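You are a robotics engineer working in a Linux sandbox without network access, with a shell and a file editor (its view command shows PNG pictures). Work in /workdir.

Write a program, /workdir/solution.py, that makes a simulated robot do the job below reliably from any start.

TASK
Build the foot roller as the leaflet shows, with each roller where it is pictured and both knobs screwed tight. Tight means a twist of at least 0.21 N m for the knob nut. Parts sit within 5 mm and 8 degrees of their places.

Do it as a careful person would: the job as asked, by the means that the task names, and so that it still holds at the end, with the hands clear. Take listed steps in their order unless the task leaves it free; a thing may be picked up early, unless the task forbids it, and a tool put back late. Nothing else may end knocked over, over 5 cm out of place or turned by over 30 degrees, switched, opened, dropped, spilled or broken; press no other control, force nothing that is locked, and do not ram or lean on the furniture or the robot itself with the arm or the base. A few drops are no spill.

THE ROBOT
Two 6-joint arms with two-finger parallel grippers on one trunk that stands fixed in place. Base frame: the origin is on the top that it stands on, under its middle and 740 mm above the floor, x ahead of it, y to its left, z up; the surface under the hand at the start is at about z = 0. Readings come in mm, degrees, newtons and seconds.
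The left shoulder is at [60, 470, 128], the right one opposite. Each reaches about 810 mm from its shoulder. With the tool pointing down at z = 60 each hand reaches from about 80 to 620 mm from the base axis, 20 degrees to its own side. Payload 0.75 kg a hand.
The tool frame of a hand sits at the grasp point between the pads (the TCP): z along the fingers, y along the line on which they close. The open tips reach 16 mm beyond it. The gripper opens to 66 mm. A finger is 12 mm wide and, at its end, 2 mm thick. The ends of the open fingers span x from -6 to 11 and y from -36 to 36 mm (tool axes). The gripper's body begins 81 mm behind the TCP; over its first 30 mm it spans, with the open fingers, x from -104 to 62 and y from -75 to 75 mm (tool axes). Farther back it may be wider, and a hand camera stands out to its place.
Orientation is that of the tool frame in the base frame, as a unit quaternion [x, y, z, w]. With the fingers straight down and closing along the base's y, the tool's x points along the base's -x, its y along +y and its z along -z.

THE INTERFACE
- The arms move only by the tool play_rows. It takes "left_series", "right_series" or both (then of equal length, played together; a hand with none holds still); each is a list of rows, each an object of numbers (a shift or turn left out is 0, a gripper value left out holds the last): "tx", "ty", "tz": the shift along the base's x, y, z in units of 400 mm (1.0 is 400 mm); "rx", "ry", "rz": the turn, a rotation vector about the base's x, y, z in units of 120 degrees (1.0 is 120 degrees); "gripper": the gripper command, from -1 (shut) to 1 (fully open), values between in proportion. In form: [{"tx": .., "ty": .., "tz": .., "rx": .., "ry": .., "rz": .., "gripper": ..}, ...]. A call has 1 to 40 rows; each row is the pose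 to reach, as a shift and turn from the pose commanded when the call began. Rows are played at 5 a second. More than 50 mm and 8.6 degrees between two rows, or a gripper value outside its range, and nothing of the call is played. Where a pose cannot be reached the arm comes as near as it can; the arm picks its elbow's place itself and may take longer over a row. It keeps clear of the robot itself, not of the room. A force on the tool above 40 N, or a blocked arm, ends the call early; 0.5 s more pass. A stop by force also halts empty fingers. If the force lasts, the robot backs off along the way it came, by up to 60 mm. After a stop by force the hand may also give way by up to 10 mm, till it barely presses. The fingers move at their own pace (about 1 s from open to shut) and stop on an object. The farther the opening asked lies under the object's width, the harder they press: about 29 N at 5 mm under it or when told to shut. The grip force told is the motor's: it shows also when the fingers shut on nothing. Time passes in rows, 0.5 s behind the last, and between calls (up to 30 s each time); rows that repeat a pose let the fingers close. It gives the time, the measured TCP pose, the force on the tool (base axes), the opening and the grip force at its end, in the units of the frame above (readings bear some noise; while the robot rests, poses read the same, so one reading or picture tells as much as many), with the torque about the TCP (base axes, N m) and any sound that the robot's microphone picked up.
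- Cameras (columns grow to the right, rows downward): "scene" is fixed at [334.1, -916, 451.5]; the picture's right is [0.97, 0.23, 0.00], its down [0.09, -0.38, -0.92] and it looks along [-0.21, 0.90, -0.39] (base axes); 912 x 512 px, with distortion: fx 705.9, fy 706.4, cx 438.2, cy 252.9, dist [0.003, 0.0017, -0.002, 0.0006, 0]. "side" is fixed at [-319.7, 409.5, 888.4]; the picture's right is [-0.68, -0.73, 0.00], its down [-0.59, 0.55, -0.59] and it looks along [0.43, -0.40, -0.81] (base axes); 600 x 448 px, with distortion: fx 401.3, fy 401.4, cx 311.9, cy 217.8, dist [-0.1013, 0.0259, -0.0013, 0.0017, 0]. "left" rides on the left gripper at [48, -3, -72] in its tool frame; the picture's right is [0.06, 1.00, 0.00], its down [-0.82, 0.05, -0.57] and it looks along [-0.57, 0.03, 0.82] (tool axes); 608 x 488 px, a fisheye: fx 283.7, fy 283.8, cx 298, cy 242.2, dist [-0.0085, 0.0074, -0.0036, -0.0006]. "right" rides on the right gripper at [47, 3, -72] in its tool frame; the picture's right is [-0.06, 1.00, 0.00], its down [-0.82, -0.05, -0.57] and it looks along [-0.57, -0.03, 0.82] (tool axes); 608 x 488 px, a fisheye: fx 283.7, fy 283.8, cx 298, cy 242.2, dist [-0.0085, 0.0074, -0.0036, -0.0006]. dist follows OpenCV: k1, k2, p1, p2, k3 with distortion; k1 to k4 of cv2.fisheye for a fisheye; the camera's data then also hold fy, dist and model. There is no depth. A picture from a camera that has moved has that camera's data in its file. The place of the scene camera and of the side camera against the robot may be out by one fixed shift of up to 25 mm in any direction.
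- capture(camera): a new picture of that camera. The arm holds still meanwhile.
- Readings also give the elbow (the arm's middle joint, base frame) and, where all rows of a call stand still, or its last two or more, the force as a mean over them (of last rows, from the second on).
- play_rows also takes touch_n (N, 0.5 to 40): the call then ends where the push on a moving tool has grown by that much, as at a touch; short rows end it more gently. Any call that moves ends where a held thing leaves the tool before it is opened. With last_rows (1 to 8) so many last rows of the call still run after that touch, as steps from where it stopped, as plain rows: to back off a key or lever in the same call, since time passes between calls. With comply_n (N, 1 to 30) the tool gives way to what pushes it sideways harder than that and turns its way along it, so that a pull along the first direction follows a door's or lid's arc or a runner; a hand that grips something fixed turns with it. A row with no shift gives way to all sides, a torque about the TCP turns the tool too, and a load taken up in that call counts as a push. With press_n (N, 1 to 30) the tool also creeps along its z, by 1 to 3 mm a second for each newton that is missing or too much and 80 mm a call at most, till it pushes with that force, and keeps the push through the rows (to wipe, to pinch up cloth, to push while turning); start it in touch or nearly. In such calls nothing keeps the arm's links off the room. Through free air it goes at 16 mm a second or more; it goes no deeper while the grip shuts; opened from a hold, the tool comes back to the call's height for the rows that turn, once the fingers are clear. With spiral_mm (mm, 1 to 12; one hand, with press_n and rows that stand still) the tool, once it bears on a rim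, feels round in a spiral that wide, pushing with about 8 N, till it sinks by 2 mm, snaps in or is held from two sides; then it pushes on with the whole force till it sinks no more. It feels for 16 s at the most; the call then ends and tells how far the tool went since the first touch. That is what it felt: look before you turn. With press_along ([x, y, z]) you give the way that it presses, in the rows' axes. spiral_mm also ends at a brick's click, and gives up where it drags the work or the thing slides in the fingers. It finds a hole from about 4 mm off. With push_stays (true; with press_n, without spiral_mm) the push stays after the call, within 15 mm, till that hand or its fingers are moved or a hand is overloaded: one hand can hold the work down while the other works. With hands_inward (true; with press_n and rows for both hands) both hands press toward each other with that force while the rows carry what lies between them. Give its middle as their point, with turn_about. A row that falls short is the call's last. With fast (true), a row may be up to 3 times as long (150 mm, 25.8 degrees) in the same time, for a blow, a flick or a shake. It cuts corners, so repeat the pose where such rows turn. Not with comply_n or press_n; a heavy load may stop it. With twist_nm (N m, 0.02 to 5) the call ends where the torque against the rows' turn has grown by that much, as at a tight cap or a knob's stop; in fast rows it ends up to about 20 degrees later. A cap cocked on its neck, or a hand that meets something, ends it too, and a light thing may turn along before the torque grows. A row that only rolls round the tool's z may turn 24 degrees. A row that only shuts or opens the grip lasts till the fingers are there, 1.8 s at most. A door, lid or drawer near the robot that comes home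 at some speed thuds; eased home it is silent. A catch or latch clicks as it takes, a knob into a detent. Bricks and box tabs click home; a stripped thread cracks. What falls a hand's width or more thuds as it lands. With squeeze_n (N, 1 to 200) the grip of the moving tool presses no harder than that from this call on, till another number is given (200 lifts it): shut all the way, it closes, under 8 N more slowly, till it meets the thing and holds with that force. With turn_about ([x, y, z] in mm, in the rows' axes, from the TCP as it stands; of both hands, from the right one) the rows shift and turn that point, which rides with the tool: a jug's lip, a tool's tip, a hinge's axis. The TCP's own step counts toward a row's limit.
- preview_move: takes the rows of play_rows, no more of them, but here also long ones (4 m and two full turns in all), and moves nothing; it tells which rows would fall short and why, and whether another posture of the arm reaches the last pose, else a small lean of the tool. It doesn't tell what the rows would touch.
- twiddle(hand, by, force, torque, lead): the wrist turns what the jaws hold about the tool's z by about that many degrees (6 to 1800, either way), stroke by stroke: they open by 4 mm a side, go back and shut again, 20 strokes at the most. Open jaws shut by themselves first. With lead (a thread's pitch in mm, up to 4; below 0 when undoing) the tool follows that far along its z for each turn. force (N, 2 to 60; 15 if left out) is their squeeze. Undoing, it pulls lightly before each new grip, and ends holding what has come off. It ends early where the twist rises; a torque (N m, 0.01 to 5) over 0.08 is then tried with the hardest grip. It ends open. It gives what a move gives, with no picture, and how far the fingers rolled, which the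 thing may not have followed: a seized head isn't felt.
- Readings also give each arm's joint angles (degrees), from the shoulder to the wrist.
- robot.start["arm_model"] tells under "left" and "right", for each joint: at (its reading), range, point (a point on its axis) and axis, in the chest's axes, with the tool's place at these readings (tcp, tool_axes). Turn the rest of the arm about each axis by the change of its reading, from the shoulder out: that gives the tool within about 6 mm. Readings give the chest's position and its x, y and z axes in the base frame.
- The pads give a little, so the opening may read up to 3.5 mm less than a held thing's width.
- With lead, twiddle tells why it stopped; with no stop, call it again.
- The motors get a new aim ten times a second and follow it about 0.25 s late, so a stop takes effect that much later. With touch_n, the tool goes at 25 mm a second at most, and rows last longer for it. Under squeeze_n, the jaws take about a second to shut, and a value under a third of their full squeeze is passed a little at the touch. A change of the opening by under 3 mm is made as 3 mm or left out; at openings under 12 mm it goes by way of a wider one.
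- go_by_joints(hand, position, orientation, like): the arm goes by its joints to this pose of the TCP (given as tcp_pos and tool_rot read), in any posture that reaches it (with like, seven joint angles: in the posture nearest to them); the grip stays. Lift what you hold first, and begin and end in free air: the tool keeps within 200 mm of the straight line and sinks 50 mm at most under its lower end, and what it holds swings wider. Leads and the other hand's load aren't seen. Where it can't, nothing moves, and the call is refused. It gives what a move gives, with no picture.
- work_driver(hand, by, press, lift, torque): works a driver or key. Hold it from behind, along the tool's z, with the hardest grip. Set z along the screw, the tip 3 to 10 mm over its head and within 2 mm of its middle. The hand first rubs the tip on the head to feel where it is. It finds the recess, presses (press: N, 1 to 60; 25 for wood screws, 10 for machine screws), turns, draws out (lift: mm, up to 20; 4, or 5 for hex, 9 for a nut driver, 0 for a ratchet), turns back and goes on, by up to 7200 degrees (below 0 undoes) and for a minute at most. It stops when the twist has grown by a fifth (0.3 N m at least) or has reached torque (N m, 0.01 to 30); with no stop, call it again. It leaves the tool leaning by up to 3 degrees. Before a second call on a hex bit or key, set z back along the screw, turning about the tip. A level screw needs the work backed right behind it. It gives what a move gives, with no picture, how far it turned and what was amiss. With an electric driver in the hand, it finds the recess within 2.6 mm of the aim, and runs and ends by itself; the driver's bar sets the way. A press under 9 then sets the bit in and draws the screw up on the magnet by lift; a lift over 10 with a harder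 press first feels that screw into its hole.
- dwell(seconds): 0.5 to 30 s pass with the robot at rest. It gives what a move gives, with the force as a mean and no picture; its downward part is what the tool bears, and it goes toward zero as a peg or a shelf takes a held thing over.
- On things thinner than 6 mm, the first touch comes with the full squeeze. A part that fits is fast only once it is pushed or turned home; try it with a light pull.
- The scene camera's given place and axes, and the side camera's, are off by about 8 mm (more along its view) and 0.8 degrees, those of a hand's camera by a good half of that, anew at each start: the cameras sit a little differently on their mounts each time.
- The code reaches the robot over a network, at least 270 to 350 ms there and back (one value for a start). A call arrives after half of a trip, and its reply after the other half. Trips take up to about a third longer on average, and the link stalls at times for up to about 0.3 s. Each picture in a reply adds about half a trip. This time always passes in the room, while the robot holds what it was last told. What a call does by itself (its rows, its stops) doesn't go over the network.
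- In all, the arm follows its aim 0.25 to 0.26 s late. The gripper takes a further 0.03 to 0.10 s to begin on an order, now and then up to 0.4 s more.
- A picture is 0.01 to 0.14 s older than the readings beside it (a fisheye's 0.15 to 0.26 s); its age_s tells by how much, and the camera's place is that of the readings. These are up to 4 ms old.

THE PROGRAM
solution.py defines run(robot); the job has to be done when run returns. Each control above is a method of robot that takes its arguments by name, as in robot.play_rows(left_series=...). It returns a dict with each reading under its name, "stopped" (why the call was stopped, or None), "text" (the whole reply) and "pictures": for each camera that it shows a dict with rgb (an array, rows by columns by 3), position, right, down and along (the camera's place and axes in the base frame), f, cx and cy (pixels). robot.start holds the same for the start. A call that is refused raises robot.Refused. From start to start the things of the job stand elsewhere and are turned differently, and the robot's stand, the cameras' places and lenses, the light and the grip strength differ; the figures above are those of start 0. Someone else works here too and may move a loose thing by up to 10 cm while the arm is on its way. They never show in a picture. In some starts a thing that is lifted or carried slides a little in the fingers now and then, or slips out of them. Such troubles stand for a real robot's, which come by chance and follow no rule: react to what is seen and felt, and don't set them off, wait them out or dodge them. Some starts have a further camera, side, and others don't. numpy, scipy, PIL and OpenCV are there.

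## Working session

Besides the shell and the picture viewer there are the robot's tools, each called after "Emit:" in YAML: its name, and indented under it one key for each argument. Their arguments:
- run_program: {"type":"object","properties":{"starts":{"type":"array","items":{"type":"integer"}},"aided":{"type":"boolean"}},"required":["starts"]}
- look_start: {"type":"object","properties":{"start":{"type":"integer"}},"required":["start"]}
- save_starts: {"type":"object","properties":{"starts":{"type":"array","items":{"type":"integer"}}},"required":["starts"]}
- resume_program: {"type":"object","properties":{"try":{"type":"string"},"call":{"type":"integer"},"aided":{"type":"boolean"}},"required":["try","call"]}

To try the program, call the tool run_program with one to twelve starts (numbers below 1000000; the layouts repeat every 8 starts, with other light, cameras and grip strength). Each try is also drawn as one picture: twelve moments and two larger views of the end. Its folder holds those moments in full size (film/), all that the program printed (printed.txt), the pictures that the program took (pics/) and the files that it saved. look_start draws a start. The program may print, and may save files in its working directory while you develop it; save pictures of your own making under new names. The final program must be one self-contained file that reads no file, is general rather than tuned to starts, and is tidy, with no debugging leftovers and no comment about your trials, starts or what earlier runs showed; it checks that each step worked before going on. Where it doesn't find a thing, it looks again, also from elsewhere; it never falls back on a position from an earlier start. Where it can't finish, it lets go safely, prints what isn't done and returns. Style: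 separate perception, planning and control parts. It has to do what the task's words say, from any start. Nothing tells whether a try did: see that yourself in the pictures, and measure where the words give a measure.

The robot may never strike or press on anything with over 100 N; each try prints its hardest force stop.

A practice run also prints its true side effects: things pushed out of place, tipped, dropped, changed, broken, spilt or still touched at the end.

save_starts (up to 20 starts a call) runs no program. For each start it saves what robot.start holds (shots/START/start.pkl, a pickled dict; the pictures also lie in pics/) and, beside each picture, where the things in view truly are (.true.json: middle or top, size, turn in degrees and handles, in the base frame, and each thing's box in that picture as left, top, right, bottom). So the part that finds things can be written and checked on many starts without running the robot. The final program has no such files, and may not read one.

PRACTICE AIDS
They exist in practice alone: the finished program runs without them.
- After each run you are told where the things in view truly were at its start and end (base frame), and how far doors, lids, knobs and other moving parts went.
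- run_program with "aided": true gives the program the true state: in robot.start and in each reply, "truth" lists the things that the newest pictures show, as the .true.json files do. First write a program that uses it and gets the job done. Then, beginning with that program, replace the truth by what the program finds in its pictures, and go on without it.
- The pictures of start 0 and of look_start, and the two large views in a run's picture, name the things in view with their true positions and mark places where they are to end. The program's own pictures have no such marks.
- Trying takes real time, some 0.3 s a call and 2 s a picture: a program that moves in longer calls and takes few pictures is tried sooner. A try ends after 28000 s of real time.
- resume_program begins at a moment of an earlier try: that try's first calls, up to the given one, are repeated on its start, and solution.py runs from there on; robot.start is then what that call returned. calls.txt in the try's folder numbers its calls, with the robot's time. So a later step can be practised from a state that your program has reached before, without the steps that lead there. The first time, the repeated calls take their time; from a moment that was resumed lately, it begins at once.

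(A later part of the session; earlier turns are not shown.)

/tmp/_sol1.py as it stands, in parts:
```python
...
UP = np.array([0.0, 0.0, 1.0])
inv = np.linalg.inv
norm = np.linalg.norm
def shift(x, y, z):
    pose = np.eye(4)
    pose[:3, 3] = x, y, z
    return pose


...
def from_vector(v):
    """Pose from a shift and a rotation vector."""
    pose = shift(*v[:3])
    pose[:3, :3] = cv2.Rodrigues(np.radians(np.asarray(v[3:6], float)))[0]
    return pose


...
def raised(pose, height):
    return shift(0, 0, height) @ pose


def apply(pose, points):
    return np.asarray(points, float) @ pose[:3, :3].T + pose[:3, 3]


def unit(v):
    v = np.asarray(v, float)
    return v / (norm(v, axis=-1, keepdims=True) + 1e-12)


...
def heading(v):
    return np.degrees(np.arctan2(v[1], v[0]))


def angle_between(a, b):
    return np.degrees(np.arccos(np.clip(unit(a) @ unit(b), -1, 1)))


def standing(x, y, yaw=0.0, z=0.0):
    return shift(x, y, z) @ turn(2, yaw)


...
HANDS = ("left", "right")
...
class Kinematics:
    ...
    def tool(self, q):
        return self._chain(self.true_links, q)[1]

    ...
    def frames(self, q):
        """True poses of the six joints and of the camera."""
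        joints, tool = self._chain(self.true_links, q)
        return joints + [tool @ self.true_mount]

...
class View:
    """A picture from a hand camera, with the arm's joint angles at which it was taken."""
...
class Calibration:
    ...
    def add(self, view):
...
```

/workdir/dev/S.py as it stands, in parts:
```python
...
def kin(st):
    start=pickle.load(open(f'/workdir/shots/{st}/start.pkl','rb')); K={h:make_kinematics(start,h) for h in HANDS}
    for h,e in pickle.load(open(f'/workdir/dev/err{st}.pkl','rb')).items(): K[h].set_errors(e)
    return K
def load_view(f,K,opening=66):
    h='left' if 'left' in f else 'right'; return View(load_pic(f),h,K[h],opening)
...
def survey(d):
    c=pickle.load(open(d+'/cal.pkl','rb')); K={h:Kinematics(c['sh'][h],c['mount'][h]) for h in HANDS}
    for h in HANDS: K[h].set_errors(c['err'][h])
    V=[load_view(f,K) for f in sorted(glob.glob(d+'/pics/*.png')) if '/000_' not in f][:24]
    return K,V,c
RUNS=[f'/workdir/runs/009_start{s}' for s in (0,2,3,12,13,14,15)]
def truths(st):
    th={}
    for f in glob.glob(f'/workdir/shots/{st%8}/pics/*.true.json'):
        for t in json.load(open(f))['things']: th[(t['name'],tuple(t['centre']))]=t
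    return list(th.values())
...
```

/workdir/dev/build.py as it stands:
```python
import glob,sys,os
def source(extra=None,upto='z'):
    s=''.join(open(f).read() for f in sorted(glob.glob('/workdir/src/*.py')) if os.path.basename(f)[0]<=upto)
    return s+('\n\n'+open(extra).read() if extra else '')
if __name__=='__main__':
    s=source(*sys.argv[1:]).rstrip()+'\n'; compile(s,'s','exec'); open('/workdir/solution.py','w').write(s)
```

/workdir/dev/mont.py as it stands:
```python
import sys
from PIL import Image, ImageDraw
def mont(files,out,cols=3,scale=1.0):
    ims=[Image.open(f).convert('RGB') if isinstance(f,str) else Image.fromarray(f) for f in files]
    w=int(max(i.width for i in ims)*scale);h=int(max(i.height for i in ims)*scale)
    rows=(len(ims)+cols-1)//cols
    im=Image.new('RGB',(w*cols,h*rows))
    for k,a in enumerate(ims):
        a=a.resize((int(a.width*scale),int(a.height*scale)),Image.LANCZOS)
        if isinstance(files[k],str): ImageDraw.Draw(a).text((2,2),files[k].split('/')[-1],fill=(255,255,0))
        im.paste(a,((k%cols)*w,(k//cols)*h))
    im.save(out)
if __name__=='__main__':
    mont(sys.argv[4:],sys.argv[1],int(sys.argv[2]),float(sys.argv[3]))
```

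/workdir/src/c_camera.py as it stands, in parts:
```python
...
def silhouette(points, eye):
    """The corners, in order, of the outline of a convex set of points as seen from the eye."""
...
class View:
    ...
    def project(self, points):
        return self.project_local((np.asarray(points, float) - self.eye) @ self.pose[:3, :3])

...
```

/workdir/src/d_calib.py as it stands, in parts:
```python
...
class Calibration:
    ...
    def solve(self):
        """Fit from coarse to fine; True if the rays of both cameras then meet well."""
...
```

```bash
cd /workdir/dev; mv ../src/b_camera.py ../src/c_camera.py; mv ../src/c_calib.py ../src/d_calib.py
cat > ../src/b_parts.py <<'E'
# ======================================================================================
# The kit and its leaflet
# ======================================================================================


@dataclass(frozen=True)
class Piece:
    """A convex solid: a core rectangle, grown by a radius, between two heights."""

    radius: float
    low: float
    high: float
    centre: tuple = (0.0, 0.0)
    core: tuple = (0.0, 0.0)
    colour: str = "steel"
    bevel: float = 0.0
    rough: float = 0.1
    corners: int = 32

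    @cached_property
    def points(self):
        angles = (np.arange(self.corners) + 0.5) * 2 * np.pi / self.corners
        ring = np.c_[np.cos(angles), np.sin(angles)]
        levels = ((self.bevel, self.low), (0, self.low + self.bevel),
                  (0, self.high - self.bevel), (self.bevel, self.high))
        return np.concatenate([np.c_[self.centre + np.sign(ring) * self.core + ring * (self.radius - cut),
                                     np.full(len(ring), z)] for cut, z in levels])


@dataclass(frozen=True)
class Hole:
    """The countersunk mouth of a hole, facing up (1) or down (-1)."""

    centre: tuple
    radius: float
    mouth: float
    facing: int = 1


@dataclass(frozen=True)
class Kind:
    name: str
    pieces: tuple
    holes: tuple = ()
    width: float = 0.0

    @property
    def height(self):
        return max(piece.high for piece in self.pieces)

    @property
    def colour(self):
        return self.pieces[0].colour


@dataclass(eq=False)
class Thing:
    """A thing in the room.  Its origin is the middle of its foot as it stands upright."""

    kind: Kind
    pose: np.ndarray

    @property
    def foot(self):
        return self.pose[:3, 3]

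    @property
    def axis(self):
        return self.pose[:3, 2]

    @property
    def middle(self):
        return self.foot + self.axis * self.kind.height / 2

    @property
    def top(self):
        return self.foot + self.axis * self.kind.height


def roller(name, colour, height, radius, rough):
    return Kind(name, (Piece(radius, 0, height, colour=colour, bevel=radius - 16.3, rough=rough),),
                (Hole((0, 0, height), 6.65, 8.25), Hole((0, 0, 0), 6.65, 8.25, -1)), 37.0)


# In the axes of the frame and of the cheek, the green label faces -y and x runs from left to right.
SOCKETS = ((-46.0, 8.0), (0.0, 8.0), (46.0, 8.0))
STUDS = ((-100.0, -7.0), (100.0, -7.0))
RACK_SOCKETS = ((-46.0, 0.0), (0.0, 0.0), (46.0, 0.0))
SOCKET_FLOOR, BOARD_TOP, SHOULDER, STUD_TOP = 5.0, 20.0, 131.0, 163.0

BOARD = Piece(10, 0, BOARD_TOP, core=(105, 14), colour="wood", bevel=1.0)
FRAME = Kind("frame", (BOARD, *(Piece(6, BOARD_TOP, SHOULDER, at, bevel=0.5) for at in STUDS),
                       *(Piece(3, SHOULDER, STUD_TOP, at, bevel=0.7) for at in STUDS)),
             tuple(Hole((*at, BOARD_TOP), 6.3, 8.0) for at in SOCKETS))
CHEEK = Kind("top cheek", (BOARD,), tuple(Hole((*at, BOARD_TOP), 3.4, 5.4) for at in STUDS), 48.0)
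RACK = Kind("rack", (Piece(4, 0, 25, core=(66, 19), colour="yellow", bevel=1.0),))
AXLE = Kind("axle", (Piece(6, 0, 136, bevel=2.0),), (Hole((0, 0, 136), 4, 4), Hole((0, 0, 0), 4, 4, -1)), 12.0)
NUT = Kind("knob nut", (Piece(16.2, 12, 25, colour="grey", bevel=1.5, rough=0.5, corners=6),
                        Piece(8.25, 0, 12, colour="grey")), (), 28.0)
RIBBED = roller("ribbed roller", "wood", 27, 18.2, 0.4)
KNOBBED = roller("knobbed roller", "brown", 27, 17.6, 0.9)
LONG = roller("long roller", "red", 54, 18.2, 0.4)
ROLLERS = (RIBBED, KNOBBED, LONG)

# Steps 3 to 6 of the leaflet: which roller goes on which axle (left, middle, right).
ROLLER_STEPS = (((0, RIBBED), (1, LONG), (2, KNOBBED)), ((0, KNOBBED), (2, RIBBED)),
                ((0, RIBBED), (1, LONG), (2, KNOBBED)), ((0, KNOBBED), (2, RIBBED)))


class Solids:
    """The pieces of several things, for asking about distances and lines of sight."""

    def __init__(self, things):
        pairs = [(thing, piece) for thing in things for piece in thing.kind.pieces]
        self.frames = np.array([inv(t.pose @ shift(*p.centre, (p.low + p.high) / 2)) for t, p in pairs])
        self.core = np.array([p.core for _, p in pairs])[:, None]
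        self.radius = np.array([p.radius for _, p in pairs])[:, None]
        self.half = np.array([(p.high - p.low) / 2 for _, p in pairs])[:, None]

    def _local(self, points):
        return points @ self.frames[:, :3, :3].transpose(0, 2, 1) + self.frames[:, None, :3, 3]

    def distance(self, points):
        """Each point's distance from the nearest piece; below zero inside one."""
        local = np.abs(self._local(points))
        flat = np.maximum(local[..., :2] - self.core, 0)
        side, over = np.hypot(flat[..., 0], flat[..., 1]) - self.radius, local[..., 2] - self.half
        return (np.hypot(np.maximum(side, 0), np.maximum(over, 0))
                + np.minimum(np.maximum(side, over), 0)).min(0)

    def hide(self, points, eye, margin):
        """Which points the pieces, grown by a margin, hide from the eye."""
        start = self._local(points)
        way = self._local(eye[None]) - start + 1e-9
        radius = self.radius + margin
        box = np.concatenate([self.core + radius[..., None], self.half[..., None] + margin], axis=-1)
        one, two = (-box - start) / way, (box - start) / way
        enter, leave = np.minimum(one, two).max(-1).clip(0), np.maximum(one, two).min(-1).clip(None, 1)
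        nearest = np.clip(-(start * way)[..., :2].sum(-1) / (way ** 2)[..., :2].sum(-1), enter, leave)
        inside = False
        for share in (nearest, (enter + leave) / 2):
            flat = np.abs(start + way * share[..., None])[..., :2] - self.core
            inside = inside | (norm(np.maximum(flat, 0), axis=-1) < radius)
        return (inside & (enter < leave)).any(0)


E
cat > ../src/e_fit.py <<'E'
# ======================================================================================
# Perception: fitting a thing's outline to pictures
# ======================================================================================

# Mean and spread of log(red / green), log(green / blue) and log(green).
COLOURS = {"table": ((-0.18, 0.03, 5.0), (0.05, 0.04, 0.35)),
           "wood": ((0.12, 0.22, 5.25), (0.08, 0.09, 0.33)),
           "yellow": ((0.26, 0.58, 5.05), (0.08, 0.11, 0.3)),
           "brown": ((0.36, 0.23, 4.45), (0.09, 0.08, 0.45)),
           "red": ((0.72, 0.33, 4.5), (0.13, 0.1, 0.45)),
           "grey": ((0.0, 0.0, 4.35), (0.05, 0.05, 0.35)),
           "steel": ((0.0, 0.01, 5.35), (0.06, 0.05, 0.22)),
           "green": ((-0.8, 0.3, 4.5), (0.25, 0.1, 0.45))}
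COLOUR_NAMES = list(COLOURS)


def likeness(rgb):
    """For each pixel, the share that each known colour has in explaining it."""
    log = np.log(np.asarray(rgb, np.float32) + 8)
    features = log[..., 0] - log[..., 1], log[..., 1] - log[..., 2], log[..., 1]
    shares = np.array([(1 + sum(((f - m) / s) ** 2 for f, m, s in zip(features, *colour)) / 6) ** -4
                       for colour in COLOURS.values()])
    return dict(zip(COLOURS, shares / shares.sum(0)))


def sample(image, pixels):
    pixels = np.asarray(pixels, np.float32)
    grid = pixels.reshape(len(pixels), -1, 2)
    return cv2.remap(image, grid, None, cv2.INTER_LINEAR).reshape(pixels.shape[:-1] + image.shape[2:])


def outlines(thing, view):
    """Closed curves along which the picture should show edges: points, colour inside, roughness."""
    for piece in thing.kind.pieces:
        corners = silhouette(apply(thing.pose, piece.points), view.eye)
        dense = np.linspace(corners, np.roll(corners, -1, axis=0), 6, axis=1).reshape(-1, 3)
        run = np.r_[0, np.cumsum(norm(np.diff(view.project(dense), axis=0), axis=1))]
        stops = np.linspace(0, run[-1], int(np.clip(run[-1] / 3, 16, 260)), endpoint=False)
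        yield np.stack([np.interp(stops, run, c) for c in dense.T], axis=1), piece.colour, piece.rough
    eye = apply(inv(thing.pose), view.eye)
    for hole in thing.kind.holes:
        sight = eye - hole.centre
        steep = hole.facing * unit(sight)[2]
        for radius in {hole.mouth, hole.radius}:
            if steep > (0.2 if radius == hole.mouth else 0.45):
                count = int(np.clip(2 * radius * view.focal[0] / norm(sight), 8, 40))
                angles = np.arange(count) * 2 * np.pi / count
                ring = np.c_[radius * np.cos(angles), radius * np.sin(angles),
                             np.full(count, hole.facing * (radius - hole.mouth))]
                yield apply(thing.pose, ring + hole.centre), "hole", 0.15


class Edges:
    """The edges that one picture shows near a thing's expected outline."""

    def __init__(self, thing, view, others, frame, spread, reach):
        curves = list(outlines(thing, view))
        sizes = [len(curve[0]) for curve in curves]
        points = np.concatenate([curve[0] for curve in curves])
        colours, rough = (np.repeat([curve[k] for curve in curves], sizes) for k in (1, 2))
        pixels, normals = view.project(points), []
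        for loop in np.split(pixels, np.cumsum(sizes)[:-1]):
            normal = unit(np.roll(loop, -1, axis=0) - np.roll(loop, 1, axis=0))[:, ::-1] * (1, -1)
            normals.append(normal * np.sign(np.sum(normal * (loop - loop.mean(0)))))
        toward = unit(view.eye - points)
        lifted = points + toward * np.where(colours == "hole", 4.5, 0.5)[:, None]
        seen = (sample(view.free, pixels) > 0) & ~Solids([thing]).hide(lifted, view.eye, -0.6)
        if others is not None:
            seen &= ~others.hide(points + toward, view.eye, 0.8)
        self.count = seen.sum()
        if not self.count:
            return
        points, self.pixels, self.normals = points[seen], pixels[seen], np.concatenate(normals)[seen]
        local = apply(inv(frame), points)
        self.slopes = np.stack([((view.project(apply(frame @ from_vector(v), local)) - self.pixels)
                                 * self.normals).sum(1) * 100 for v in np.diag(spread) / 100], axis=1)
        self.blur = np.hypot(0.7, rough[seen] * view.focal[0] / norm(points - view.eye, axis=1))
        width = int(np.clip(reach * norm(self.slopes, axis=1).max(), 0, 40) + 3 * self.blur.max()) + 5
        self._find(view, colours[seen], np.arange(-width, width + 1))

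    def _find(self, view, colours, steps):
        """Along each normal, keep the likeliest edges: where they lie and what they are worth."""
        grid = self.pixels[:, None] + self.normals[:, None] * steps[:, None]
        along = self.normals[:, None, ::-1] * (1, -1)
        strips = np.mean([sample(view.rgb, grid + along * k) for k in range(-2, 3)], axis=0)
        change = ndimage.gaussian_filter1d(strips, 0.7, axis=1, order=1)
        change = norm(change @ [[0.33, 1.2, 0.0], [0.34, -1.2, 1.0], [0.33, 0.0, -1.0]], axis=-1)
        worth = change / (change + 0.018 * (ndimage.uniform_filter1d(strips.mean(-1), 5, axis=1) + 40))
        for colour, share in likeness(strips).items():
            mine = colours == colour
            if colour != "steel" and mine.any():
                inside, outside = np.roll(share[mine], 2, axis=1), np.roll(share[mine], -3, axis=1)
                worth[mine] *= (0.3 + 0.7 * inside) * (1 - 0.5 * outside)
        before, after = np.roll(change, 1, axis=1), np.roll(change, -1, axis=1)
        worth *= (change > before) & (change >= after) & (sample(view.free, grid) > 0)
        worth[:, :2] = worth[:, -3:] = 0
        places = steps + np.clip((after - before) / (4 * change - 2 * before - 2 * after + 1e-6), -1, 1)
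        best = np.argsort(-worth, axis=1)[:, :10]
        self.places, self.worth = (np.take_along_axis(a, best, axis=1) for a in (places, worth))


@dataclass
class Fit:
    """A fitted pose; support is the share of the outline that the pictures bear out."""

    pose: np.ndarray
    support: float = 0.0
    count: int = 0


def search(slopes, places, worth, blur):
    """The change of pose, in units of its spread, that lays most outline points on edges."""
    chance = np.random.default_rng(0)
    few = chance.permutation(len(slopes))[:350]
    slopes, places, worth, blur = slopes[few], places[few], worth[few], blur[few]
    steps, rows = np.arange(-100, 101, dtype=np.float32) / 2, np.arange(len(few))[:, None]

    def table(widening):
        gaps = (steps - places[..., None].astype(np.float32)) / np.hypot(blur, widening)[:, None, None]
        return (worth[..., None] / (1 + gaps ** 2 / 2)).max(1)

    def scores(trials, values):
        columns = np.clip(2 * slopes @ trials.T + 100.5, 0, 200).astype(int)
        return values[rows, columns].sum(0) - 0.4 * (trials ** 2).sum(1)

    active = norm(slopes, axis=0) > 0
    leaders = np.zeros((1, 6))
    for scatter in (1.2, 0.45, 0.2):
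        values = table(0.12 * scatter * norm(slopes, axis=1))
        trials = np.r_[leaders, leaders[chance.integers(len(leaders), size=700)]
                       + scatter * active * chance.normal(size=(700, 6))]
        leaders = trials[np.argsort(-scores(trials, values))[:12]]
    best, values = leaders[0], table(0.5)
    strengths, ways = np.linalg.eigh(slopes.T @ slopes)
    for way in list(ways.T[strengths > 1e-6][::-1]) * 2:
        trials = best + np.linspace(-1, 1, 61)[:, None] ** 3 * 2.5 * way
        best = trials[scores(trials, values).argmax()]
    return best


def fit(thing, views, spread, others=(), frame=None):
    """Lay a thing's outline on the pictures' edges.

    The spread tells how far it may be shifted along and turned about the axes of the frame, which
    by default are the base's, at the thing's middle.  The others may hide parts of it.
    """
    frame = shift(*thing.middle) if frame is None else frame
    others = [other for other in others if other is not thing]
    others = Solids(others) if others else None
    spread, change, pose = np.asarray(spread, float), np.zeros(6), thing.pose
    for reach in (2.5, 0.3, 0.0):
        found = [Edges(replace(thing, pose=pose), view, others, frame @ shift(*(change * spread)[:3]),
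                       spread, reach) for view in views]
        found = [edges for edges in found if edges.count]
        if sum(edges.count for edges in found) < 12:
            return Fit(thing.pose)
        slopes, places, worth, blur = (np.concatenate([getattr(edges, name) for edges in found])
                                       for name in ("slopes", "places", "worth", "blur"))
        step = search(slopes, places, worth, blur) if reach > 1 else np.zeros(6)
        for widening in (1.6, 1.3, 1.0, 1.0):
            gaps = places - (slopes @ step)[:, None]
            near = worth * np.exp(-0.25 * (gaps / (widening * blur[:, None])) ** 2)
            weight = near * worth / (near.sum(1, keepdims=True) + 0.15) / (1.5 * blur[:, None]) ** 2
            step += np.linalg.solve(slopes.T * weight.sum(1) @ slopes + np.eye(6),
                                    slopes.T @ (weight * gaps).sum(1) - change - step)
        change += step
        pose = frame @ from_vector(change * spread) @ inv(frame) @ thing.pose
    return Fit(pose, near.max(1).mean(), len(near))


E
cat >> S.py <<'E'
KIND={k.name:k for k in (AXLE,NUT,RIBBED,KNOBBED,LONG,CHEEK)}; KIND['roller frame']=FRAME
def draw(v,things,others=(),px=380,pad=12,at=None,rad=None,title=''):
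    E=[Edges(t,v,Solids([o for o in others if o is not t]) if [o for o in others if o is not t] else None,np.eye(4),np.zeros(6),0) for t in things]
    E=[e for e in E if e.count]
    U=np.concatenate([e.pixels for e in E]) if E else np.array([[60.,0],[548,488]])
    c=(U.max(0)+U.min(0))/2 if at is None else v.project(at); r=rad or (U.max(0)-U.min(0)).max()/2+pad; s=px/(2*r)
    M=np.array([[s,0,px/2-s*c[0]],[0,s,px/2-s*c[1]]]); im=cv2.warpAffine(v.rgb,M,(px,px),flags=cv2.INTER_CUBIC)
    for e in E:
        g=(e.worth*np.exp(-.25*(e.places/e.blur[:,None])**2)).max(1)
        for u,k in zip(e.pixels,g): cv2.circle(im,((u-c)*s+px/2).round().astype(int),1,(0,0,255) if k>.35 else (255,0,0),-1)
    cv2.putText(im,title,(3,12),0,.42,(0,0,0),3); cv2.putText(im,title,(3,12),0,.42,(255,255,0)); return im
def vec(p): return np.r_[p[:3,3],heading(p[:3,0]),angle_between(p[:3,2],UP)]
def near_views(V,p,n):
    V=[v for v in V if sample(v.free,v.project(p)[None])[0]]
    return sorted(V,key=lambda v:norm(v.eye-p))[:n]
E
python3 - <<'E'
from S import *
ims=[]
for d in RUNS[:7]:
    K,V,c=survey(d); st=int(d.split('start')[1]); t0=time.time(); R={}
    for th in truths(st):
        k=KIND[th['name']]; T=Thing(k,standing(*th['centre'][:2],th['yaw'],th['foot_top_z'][0]))
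        vs=near_views(V,T.middle,7)
        f=fit(T,vs,(3,3,2,0,0,0 if k in ROLLERS+(AXLE,) else 15 if k is NUT else 1.5))
        R.setdefault(k.name,[]).append(np.r_[f.pose[:3,3]-T.foot,f.support])
        if st==0 and len(R[k.name])==1: ims+=[draw(v,[Thing(k,f.pose)],px=300) for v in (vs[0],vs[-1])]
    a=np.array([x for n,r in R.items() for x in r if n!='axle'])
    print(st,round(time.time()-t0,1),'mean',a.mean(0)[:3],'sd',a.std(0)[:3],{n[:5]:np.mean(r,0)[2:].round(2).tolist() for n,r in R.items()})
mont(ims,'/tmp/m.png',5,1)
E
```

```text
0 1.2 mean [-2.08  0.73  0.7 ] sd [1.52 0.53 0.41] {'frame': [1.31, 0.56], 'axle': [0.37, 0.56], 'ribbe': [0.9, 0.61], 'knobb': [0.41, 0.64], 'long ': [0.54, 0.67], 'top c': [1.35, 0.65], 'knob ': [0.18, 0.57]}
2 1.1 mean [6.32 0.51 1.31] sd [1.26 0.64 0.67] {'frame': [2.39, 0.46], 'axle': [-0.27, 0.59], 'ribbe': [1.86, 0.64], 'knobb': [0.75, 0.66], 'long ': [1.33, 0.71], 'top c': [0.57, 0.69], 'knob ': [1.01, 0.61]}
3 1.0 mean [2.1  2.41 1.99] sd [1.98 1.19 0.37] {'frame': [2.32, 0.49], 'axle': [-0.83, 0.55], 'ribbe': [2.01, 0.63], 'knobb': [1.88, 0.64], 'long ': [2.24, 0.67], 'top c': [1.77, 0.68], 'knob ': [1.72, 0.66]}
12 1.1 mean [-3.38  1.96  1.06] sd [0.44 0.85 0.8 ] {'frame': [1.63, 0.52], 'axle': [-0.25, 0.51], 'ribbe': [1.79, 0.6], 'knobb': [0.15, 0.65], 'long ': [1.33, 0.72], 'top c': [0.88, 0.68], 'knob ': [0.83, 0.64]}
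13 0.9 mean [1.18 2.21 1.28] sd [0.5  0.58 0.51] {'frame': [2.25, 0.46], 'axle': [-0.57, 0.56], 'ribbe': [1.47, 0.61], 'knobb': [0.84, 0.66], 'long ': [1.56, 0.69], 'top c': [0.43, 0.7], 'knob ': [1.63, 0.68]}
14 1.0 mean [ 3.54 -3.3   1.43] sd [0.41 0.79 0.24] {'frame': [1.55, 0.54], 'axle': [-0.26, 0.61], 'ribbe': [1.48, 0.66], 'knobb': [1.2, 0.66], 'long ': [1.65, 0.67], 'top c': [1.92, 0.72], 'knob ': [1.09, 0.6]}
15 0.9 mean [ 6.72 -1.3   1.63] sd [0.63 1.12 0.55] {'frame': [2.37, 0.52], 'axle': [1.34, 0.59], 'ribbe': [1.62, 0.6], 'knobb': [1.31, 0.62], 'long ': [2.0, 0.66], 'top c': [2.09, 0.66], 'knob ': [0.98, 0.68]}
```

View /tmp/m.png

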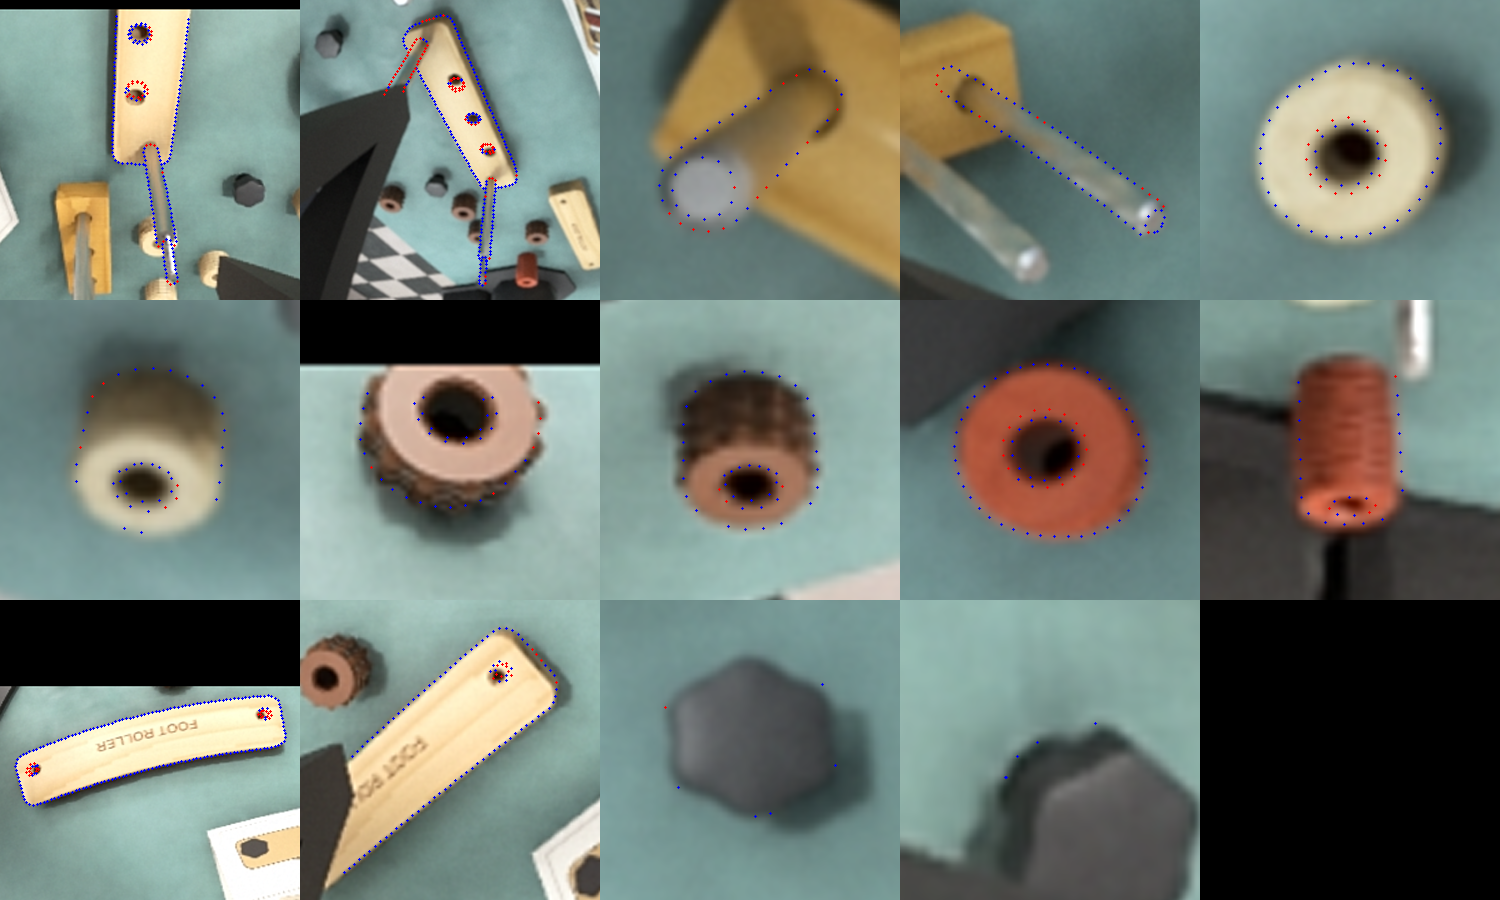

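```bash
cd /workdir/dev; cat > ed.py <<'E'
import glob
def ed(key,*pairs):
    f=glob.glob(f'/workdir/src/*{key}*.py'); assert len(f)==1,f
    s=open(f[0]).read()
    for a,b in zip(pairs[::2],pairs[1::2]):
        assert s.count(a)==1,(s.count(a),a); s=s.replace(a,b)
    open(f[0],'w').write(s)
E
python3 - <<'E'
from ed import ed
ed('b_parts','"""Which points the pieces, grown by a margin, hide from the eye."""','"""For each piece, grown by a margin, the points that it hides from the eye."""',
 "return (inside & (enter < leave)).any(0)","return inside & (enter < leave)")
ed('e_fit','''        lifted = points + toward * np.where(colours == "hole", 4.5, 0.5)[:, None]
        seen = (sample(view.free, pixels) > 0) & ~Solids([thing]).hide(lifted, view.eye, -0.6)
''','''        hidden = Solids([thing]).hide(points + toward, view.eye, 0.0)
        hidden[owners, np.arange(len(owners))] = False
        seen = (sample(view.free, pixels) > 0) & ~hidden.any(0)
''',"~others.hide(points + toward, view.eye, 0.8)","~others.hide(points + 2 * toward, view.eye, 0.6).any(0)",
"colours, rough = (np.repeat([curve[k] for curve in curves], sizes) for k in (1, 2))","owners, colours, rough = (np.repeat([c[k] for c in curves], sizes) for k in (1, 2, 3))",
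"    for piece in thing.kind.pieces:\n        corners","    for number, piece in enumerate(thing.kind.pieces):\n        corners",
"        yield np.stack([np.interp(stops, run, c) for c in dense.T], axis=1), piece.colour, piece.rough","        yield np.array([np.interp(stops, run, c) for c in dense.T]).T, number, piece.colour, piece.rough",
'hole.centre), "hole", 0.15','hole.centre), 0, "hole", 0.15',"points, colour inside, roughness","points, piece, colour, roughness")
E
python3 - <<'E'
from S import *
R={}
dummy=Piece(.01,-900,-899.9)
for d in RUNS[:7]:
  K,V0,c=survey(d); st=int(d.split('start')[1]); TT=truths(st)
  for h in HANDS:
    V=[v for v in V0 if v.hand==h]
    ax=[t for t in TT if t['name']=='axle']
    for th in TT+[dict(name='rack',centre=np.mean([t['centre'] for t in ax],0),yaw=ax[0]['yaw'])]:
        k=KIND.get(th['name'],RACK)
        if k not in(FRAME,CHEEK,RACK): continue
        T=Thing(Kind('b',k.pieces[:1]),standing(*th['centre'][:2],th['yaw'],0))
        if k is not FRAME and (T.foot[1]>0)!=(h=='left'): continue
        vs=near_views(V,T.middle,7)
        T.pose=fit(T,vs,(4,4,2,.3,.3,1.5)).pose
        def part(name,kind,x,y,z=0,sp=(2,2,1,0,0,0)):
            t=Thing(kind,T.pose@shift(x,y,z)); f=fit(t,vs,sp,[T] if kind.pieces[0] is not dummy else ()); R.setdefault(name,[]).append(np.r_[(inv(T.pose)@f.pose)[:3,3],f.support])
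        P=k.pieces[0]
        for nm,vals,mk in (('a',np.arange(-3,3.1,.5),lambda e:replace(P,core=(P.core[0]+e,P.core[1]))),('b',np.arange(-1.5,3.1,.5),lambda e:replace(P,core=(P.core[0],P.core[1]+e))),('h',np.arange(-2,2.1,1),lambda e:replace(P,high=P.high+e))):
            if k is not FRAME: R.setdefault(k.name+nm,[]).append([vals[np.argmax([fit(Thing(Kind('b',(mk(e),)),T.pose),vs,(.5,.5,.5,0,0,.2)).support for e in vals])]])
        if k is FRAME:
            for x in(-45,0,45): part(f'hole{x}',Kind('h',(dummy,),(Hole((0,0,20),6.3,6.3),)),x,8)
            for x in(-98,98):
                part(f'rod{x}',Kind('r',(Piece(6,20,131),)),x,-7,0,(2,2,0,0,0,0)); part(f'stud{x}',Kind('r',(Piece(6,100,131,bevel=.5),Piece(3,131,163,bevel=.7),)),x,-7)
        if k is CHEEK:
            for x in(-98,98): part(f'chole{x}',Kind('h',(dummy,),(Hole((0,0,20),3.6,3.6),)),x,-7)
        if k is RACK:
            for x in(-46,0,46): part(f'rax{x}',AXLE,x,0,5)
for n,r in R.items(): print(n,np.median(r,0),np.std(r,0), np.array(r)[:,0].round(1) if n[:3] in('hol','rod','rac') else '')
E
```

```text
hole-45 [-51.55   8.64  -0.29   0.42] [0.61 0.2  0.44 0.05] [-51.8 -51.3 -51.1 -52.4 -51.8 -50.9 -51.9 -50.8 -51.  -52.1 -52.4 -50.4 -52.  -51.1]
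hole0 [ 0.08  8.6  -0.45  0.44] [0.53 0.16 0.19 0.04] [-0.1  0.5  0.6 -0.8 -0.3  0.8 -0.3  0.3  0.3 -0.3 -0.9  0.4 -0.4  0.8]
hole45 [51.5   8.64 -0.13  0.41] [0.62 0.18 0.42 0.04] [51.1 52.1 52.1 50.1 51.2 51.8 51.  52.4 51.8 51.1 50.9 51.6 51.4 52.4]
rod-98 [-97.38  -5.85   0.     0.68] [0.35 0.3  0.   0.03] [-97.5 -97.1 -97.2 -97.6 -97.5 -96.6 -97.5 -96.9 -97.3 -97.4 -97.9 -97.5 -97.3 -96.7]
stud-98 [-97.31  -6.05  -1.31   0.64] [0.6  0.47 0.43 0.03] 
rod98 [96.58 -5.94 -0.    0.74] [0.43 0.34 0.   0.04] [96.4 96.8 97.2 95.7 96.3 96.7 96.2 96.8 97.2 96.3 95.9 96.8 96.5 96.9]
stud98 [96.6  -5.77 -1.07  0.63] [0.49 0.51 0.39 0.04] 
racka [0.] [0.23] [ 0.   0.  -0.5  0.  -0.5  0.   0. ]
rackb [1.] [0.17] [1.  1.  1.  1.  1.5 1.  1. ]
rackh [2.] [0.] [2. 2. 2. 2. 2. 2. 2.]
rax-46 [-46.18   0.39   2.97   0.59] [0.42 0.66 0.93 0.05] 
rax0 [-0.22  0.36  2.81  0.65] [0.23 0.7  0.21 0.03] 
rax46 [45.51  0.39  2.86  0.64] [0.29 0.65 0.49 0.03] 
top cheeka [-0.5] [0.23] 
top cheekb [0.] [0.23] 
top cheekh [0.] [1.16] 
chole-98 [-96.49  -6.5   -1.42   0.37] [0.26 0.37 0.32 0.04] 
chole98 [96.96 -6.48 -1.11  0.34] [0.28 0.45 0.38 0.02] 
```

```bash
cd /workdir/dev; python3 - <<'E'
from ed import ed
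ed('b_parts',"SOCKETS = ((-46.0, 8.0), (0.0, 8.0), (46.0, 8.0))","SOCKETS = ((-51.5, 8.6), (0.0, 8.6), (51.5, 8.6))","((-100.0, -7.0), (100.0, -7.0))","((-97.0, -6.1), (97.0, -6.1))","Piece(4, 0, 25, core=(66, 19)","Piece(4, 0, 28, core=(66, 20)")
E
python3 - <<'E'
from S import *
from scipy.optimize import minimize
K=kin(0); V5=[load_view(f,K) for f in sorted(glob.glob('../runs/005_start0/pics/*.png')) if '/000_' not in f and not 50<int(f.split('/')[-1][:3])<64]
L=pickle.load(open('../runs/008_start0/log.pkl','rb')); V8=[View(e['p'],e['h'],K[e['h']],e['opening']) for e in L]
def shape_fit(mk,x0,sets,sp):
    x=np.array(x0,float)
    for it in range(4):
        H=np.eye(len(x))*.3; g=-.3*(x-x0)
        for s in sets:
            s[0]=fit(Thing(mk(x),s[0]),s[1],sp if it==0 else np.array(sp)*.3).pose
            A=[];r=[];w=[]
            for v in s[1]:
                t=Thing(mk(x),s[0]); e=Edges(t,v,None,shift(*t.middle),np.array(sp,float),0)
                if not e.count: continue
                J=[]
                for d in np.eye(len(x))*.3:
                    U=np.concatenate([np.linspace(u,np.roll(u,-1,0),24).reshape(-1,2) for u in [v.project(c[0]) for c in outlines(Thing(mk(x+d),s[0]),v)]])
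                    from scipy.spatial import cKDTree
                    J.append(((U[cKDTree(U).query(e.pixels)[1]]-e.pixels)*e.normals).sum(1)/.3)
                n=e.worth*np.exp(-.5*(e.places/1.5/e.blur[:,None])**2); b=n.argmax(1); i=np.arange(len(b))
                A.append(np.c_[np.array(J).T,e.slopes]); r.append(e.places[i,b]); w.append(n[i,b]*e.worth[i,b]/e.blur**2)
            A=np.concatenate(A);r=np.concatenate(r);w=np.concatenate(w); n=len(x)
            M=A.T*w@A; M[n:,n:]+=np.eye(6)*.1; b=A.T@(w*r); S_=M[:n,n:]@inv(M[n:,n:]); H+=M[:n,:n]-S_@M[n:,:n]; g+=b[:n]-S_@b[n:]
        x+=np.linalg.solve(H,g)
    print(x,'sd',np.sqrt(np.diag(inv(H))),'z',[round(s[0][2,3],1) for s in sets])
def sets(name,close):
    out=[]
    for d in RUNS[:4]+[None]:
        V=survey(d)[1] if d else close; st=int(d.split('start')[1]) if d else 0
        for th in [t for t in truths(st) if t['name']==name][-2:]:
            p=standing(*th['centre'][:2],th['yaw'],th['foot_top_z'][0])
            for h in HANDS:
                vs=[v for v in near_views([v for v in V if v.hand==h],p[:3,3],6) if norm(v.eye-p[:3,3])<420]
                if len(vs)>1: out.append([p,vs])
    return out
print('frame: a b rad bevel high hx hy hr hm sx sy shoulder top')
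shape_fit(lambda x:Kind('f',(Piece(x[2],0,x[4],core=(x[0]-x[2],x[1]-x[2]),colour='wood',bevel=x[3]),*(Piece(6,x[4],x[11],(s*x[9],x[10]),bevel=.5) for s in(-1,1)),*(Piece(3,x[11],x[12],(s*x[9],x[10]),bevel=.7) for s in(-1,1))),tuple(Hole((s*x[5],x[6],x[4]),x[7],x[8]) for s in(-1,0,1))),
  [115,24,10,1,20,51.5,8.6,6.3,8,97,-6.1,131,163],sets('roller frame',V5+V8[:2]),(4,4,2,.3,.3,1.5))
print('cheek: a b rad bevel high sx sy hr hm')
shape_fit(lambda x:Kind('f',(Piece(x[2],0,x[4],core=(x[0]-x[2],x[1]-x[2]),colour='wood',bevel=x[3]),),tuple(Hole((s*x[5],x[6],x[4]),x[7],x[8]) for s in(-1,1))),
  [115,24,10,1,20,97,-6.1,3.4,5.4],sets('top cheek',V5),(4,4,2,.3,.3,1.5))
for k in ROLLERS:
    P=k.pieces[0]; print(k.name,'r bevel high hr hm')
    shape_fit(lambda x:Kind('f',(replace(P,radius=x[0],bevel=x[1],high=x[2]),),(Hole((0,0,x[2]),x[3],x[4]),)),[P.radius,P.bevel,P.high,6.65,8.25],sets(k.name,V5+[v for v,e in zip(V8,L) if e['tag'] in('roller pre',)]),(4,4,2,0,0,0))
print('nut r bevel low high')
shape_fit(lambda x:Kind('f',(replace(NUT.pieces[0],radius=x[0],bevel=x[1],low=x[2],high=x[3]),NUT.pieces[1])),[16.2,1.5,12,25],sets('knob nut',V5),(4,4,2,0,0,15))
E
```

```text
frame: a b rad bevel high hx hy hr hm sx sy shoulder top
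[114.47  23.92  10.74   0.82  20.76  51.88   8.8    6.36   6.59  96.72  -5.83 131.52 162.55] sd [0.06 0.02 0.13 0.08 0.08 0.05 0.04 0.1  0.05 0.04 0.03 0.08 0.11] z [np.float64(1.4), np.float64(0.1), np.float64(2.3), np.float64(0.9), np.float64(1.6), np.float64(0.6), np.float64(1.3), np.float64(0.2), np.float64(0.7), np.float64(1.1)]
cheek: a b rad bevel high sx sy hr hm
[114.62  23.77  10.75   0.09  18.86  96.41  -6.45   2.81   3.31] sd [0.07 0.03 0.15 0.11 0.17 0.07 0.07 0.07 0.07] z [np.float64(1.8), np.float64(2.1), np.float64(2.5), np.float64(1.4), np.float64(2.1)]
ribbed roller r bevel high hr hm
[18.71  2.46 27.69  6.21  6.97] sd [0.03 0.08 0.08 0.03 0.03] z [np.float64(-0.2), np.float64(-0.2), np.float64(-0.5), np.float64(1.1), np.float64(0.7), np.float64(0.7), np.float64(0.4), np.float64(0.1), np.float64(1.0), np.float64(0.3), np.float64(1.5)]
knobbed roller r bevel high hr hm
[17.96  3.07 27.67  6.54  7.12] sd [0.05 0.14 0.11 0.03 0.03] z [np.float64(0.2), np.float64(-0.8), np.float64(-0.5), np.float64(-0.0), np.float64(-0.2), np.float64(0.6), np.float64(0.8), np.float64(-0.9), np.float64(-0.9), np.float64(-0.1), np.float64(1.7), np.float64(0.6)]
long roller r bevel high hr hm
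[18.27  3.58 54.13  6.42  6.5 ] sd [0.04 0.14 0.13 0.08 0.05] z [np.float64(-2.2), np.float64(-0.2), np.float64(1.6), np.float64(-0.3), np.float64(1.3), np.float64(1.6), np.float64(1.3), np.float64(-0.4), np.float64(0.8)]
nut r bevel low high
[16.58  2.84 12.73 26.63] sd [0.07 0.36 0.5  0.32] z [np.float64(0.0), np.float64(0.2), np.float64(1.1), np.float64(1.1), np.float64(0.6), np.float64(0.6), np.float64(0.2), np.float64(0.3), np.float64(0.2)]
```

```bash
cd /workdir/dev; python3 - <<'E'
from ed import ed
ed('b_parts',"((-51.5, 8.6), (0.0, 8.6), (51.5, 8.6))","((-51.8, 8.7), (0.0, 8.7), (51.8, 8.7))","((-97.0, -6.1), (97.0, -6.1))","((-96.7, -6.1), (96.7, -6.1))",
'Piece(10, 0, BOARD_TOP, core=(105, 14), colour="wood", bevel=1.0)','Piece(10.7, 0, BOARD_TOP, core=(103.9, 13.2), colour="wood", bevel=0.8)',
"bevel=radius - 16.3","bevel=2.7",'"wood", 27, 18.2','"wood", 27, 18.6',"27, 17.6","27, 17.9","54, 18.2","54, 18.3","6.65, 8.25), Hole((0, 0, 0), 6.65, 8.25","6.55, 8.1), Hole((0, 0, 0), 6.55, 8.1","3.4, 5.4","3.3, 5.3")
ed('e_fit','''        steep = hole.facing * unit(sight)[2]
        for radius in {hole.mouth, hole.radius}:
            if steep > (0.2 if radius == hole.mouth else 0.45):
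                count = int(np.clip(2 * radius * view.focal[0] / norm(sight), 8, 40))
                angles = np.arange(count) * 2 * np.pi / count
                ring = np.c_[radius * np.cos(angles), radius * np.sin(angles),
                             np.full(count, hole.facing * (radius - hole.mouth))]
                yield apply(thing.pose, ring + hole.centre), 0, "hole", 0.15
''','''        steep, scale = hole.facing * unit(sight)[2], view.focal[0] / norm(sight)
        radii = {hole.radius} if steep > 0.45 else set()
        if steep > 0.2 and (hole.mouth - hole.radius) * scale > 3.5:
            radii.add(hole.mouth)
        for radius in radii:
            count = int(np.clip(3 * radius * scale, 10, 50))
            angles = np.arange(count) * 2 * np.pi / count
            ring = np.c_[radius * np.cos(angles), radius * np.sin(angles),
                         np.full(count, 0.8 * hole.facing * (radius - hole.mouth))]
            yield apply(thing.pose, ring + hole.centre), 0, "hole", 0.15
''')
E
python3 - <<'E'
from S import *
K=kin(0); L=pickle.load(open('../runs/008_start0/log.pkl','rb')); V=[View(e['p'],e['h'],K[e['h']],e['opening']) for e in L]
ims=[]; F=Thing(FRAME,standing(173,-23,-96))
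for i,(v,e) in enumerate(zip(V,L)):
    if e['tag'].split()[1] in('held','high','above','in1','25') and e['opening']>5:
        th=min(e['truth'],key=lambda t:norm(np.subtract(t['centre'],v.tool[:3,3])*[1,1,.3])+1000*(('axle' in t['name'])!=('axle' in e['tag']) or 'frame' in t['name'])); k=KIND[th['name']]
        t0=time.time(); T=Thing(k,shift(*v.tool[:3,3]-[0,0,121 if k is AXLE else k.height-5])); fr=standing(*v.tool[:2,3],heading(v.tool[:3,1])-90,v.tool[2,3])
        fs=[fit(replace(T,pose=raised(T.pose,-s)),[v],(1.5,.7,3,.7,2,0),frame=fr) for s in(0,8,16,24,32)]
        f=max(fs,key=lambda f:f.support); T.pose=f.pose; g=fit(F,[v],(3,3,1,.2,.2,1.5),[T])
        print(i,e['tag'],'err',T.middle-th['centre'],'tilt',vec(T.pose)[4].round(1),th['tilt'],np.array([x.support for x in fs]),'frame',vec(g.pose)-[173,-23,0,-96,0],round(g.support,2),g.count,round(time.time()-t0,2))
        if e['tag'].split()[1] in('high','above'): ims.append(draw(v,[T,Thing(FRAME,g.pose)],[T],px=380))
mont(ims,'/tmp/m.png',4,1)
E
```

```text
2 axle held err [-1.41 -1.19 -0.89] tilt 1.3 0 [0.64 0.62 0.61 0.53 0.48] frame [-1.94  0.06  2.43 -0.34  0.14] 0.71 335 0.15
3 axle high err [-4.12  0.06  0.32] tilt 0.9 1 [0.73 0.7  0.67 0.56 0.53] frame [-1.74 -0.26 -0.42 -0.94  0.06] 0.77 72 0.09
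4 axle above err [-2.19  0.52  1.26] tilt 1.2 1 [0.73 0.71 0.65 0.57 0.53] frame [-2.14  0.27  1.08 -0.43  0.19] 0.79 147 0.09
5 axle in1 err [-2.77 -0.35  0.93] tilt 1.3 1 [0.73 0.66 0.66 0.58 0.54] frame [-2.18 -0.27  0.94 -0.3   0.15] 0.75 157 0.1
11 axle held err [-0.03 -3.69  1.14] tilt 2.6 0 [0.61 0.54 0.51 0.45 0.43] frame [-2.17  0.21  2.42 -0.57  0.18] 0.72 230 0.12
12 axle high err [-2.82 -0.75 -2.07] tilt 0.7 0 [0.68 0.68 0.57 0.53 0.49] frame [-2.63  0.39  0.37 -0.41  0.12] 0.7 148 0.1
13 axle above err [-1.93 -0.96 -5.61] tilt 1.8 1 [0.58 0.6  0.5  0.51 0.47] frame [-2.04  0.51  1.33 -0.37  0.06] 0.67 197 0.12
14 axle in1 err [-2.26 -0.14 -1.46] tilt 0.4 1 [0.62 0.61 0.53 0.47 0.45] frame [-2.13  0.61  1.58 -0.37  0.07] 0.67 194 0.12
20 axle held err [ 0.49 -3.12  0.89] tilt 1.5 0 [0.73 0.52 0.53 0.5  0.48] frame [-2.01 -0.51  1.83 -0.47  0.12] 0.67 161 0.1
21 axle high err [-2.88 -0.71 -0.48] tilt 0.7 1 [0.51 0.49 0.57 0.69 0.69] frame [-2.93  0.56  1.07 -0.35  0.16] 0.76 212 0.13
22 axle above err [-2.35 -0.78  0.56] tilt 0.8 1 [0.52 0.69 0.54 0.46 0.5 ] frame [-2.1   0.45  1.4  -0.46  0.1 ] 0.71 229 0.13
23 axle in1 err [-1.79 -0.52  0.58] tilt 1.8 2 [0.71 0.56 0.47 0.46 0.5 ] frame [-2.12  0.13  1.38 -0.42  0.18] 0.69 245 0.11
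29 roller held err [-1.35 -0.83  1.3 ] tilt 0.4 0 [0.68 0.67 0.28 0.25 0.25] frame [ 0.1  -0.35  0.92  0.45  0.08] 0.64 90 0.17
30 roller high err [-2.87  0.42  1.19] tilt 0.0 0 [0.64 0.64 0.25 0.23 0.2 ] frame [-2.35  0.54  1.01 -0.26  0.11] 0.71 173 0.19
31 roller 25 err [-2.52 -0.01  1.26] tilt 0.6 0 [0.65 0.65 0.26 0.24 0.21] frame [-2.74  0.24  1.24 -0.39  0.17] 0.74 224 0.2
32 roller above err [-2.72  0.25  0.82] tilt 0.4 1 [0.64 0.63 0.26 0.24 0.22] frame [-2.76  0.32  1.04 -0.36  0.18] 0.75 259 0.21
33 roller in1 err [-2.85  0.59  0.89] tilt 0.3 0 [0.63 0.62 0.24 0.23 0.21] frame [-2.56  0.38  1.16 -0.33  0.14] 0.76 285 0.21
39 roller held err [-0.31 -0.43  0.56] tilt 0.3 0 [0.36 0.61 0.61 0.61 0.33] frame [ 0.  0.  0. -0.  0.] 0.0 0 0.16
49 roller held err [-4.3   3.02  0.71] tilt 0.1 0 [0.76 0.75 0.33 0.33 0.3 ] frame [ 0.  0.  0. -0.  0.] 0.0 0 0.16
50 roller high err [-3.53  2.03  1.27] tilt 0.3 0 [0.76 0.76 0.32 0.33 0.29] frame [-2.85  1.37  0.56 -0.29  0.08] 0.68 167 0.18
51 roller 25 err [-3.54  1.58  0.51] tilt 0.6 1 [0.77 0.75 0.32 0.33 0.31] frame [-2.42  1.94  0.75 -0.52  0.17] 0.72 203 0.18
52 roller above err [-3.59  1.73  1.45] tilt 0.3 1 [0.77 0.75 0.31 0.33 0.33] frame [-2.72  1.97  1.   -0.48  0.2 ] 0.7 239 0.22
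53 roller in1 err [-4.01  1.8   0.64] tilt 0.8 1 [0.77 0.76 0.29 0.32 0.32] frame [-2.95  2.22  0.93 -0.47  0.25] 0.7 261 0.19
```

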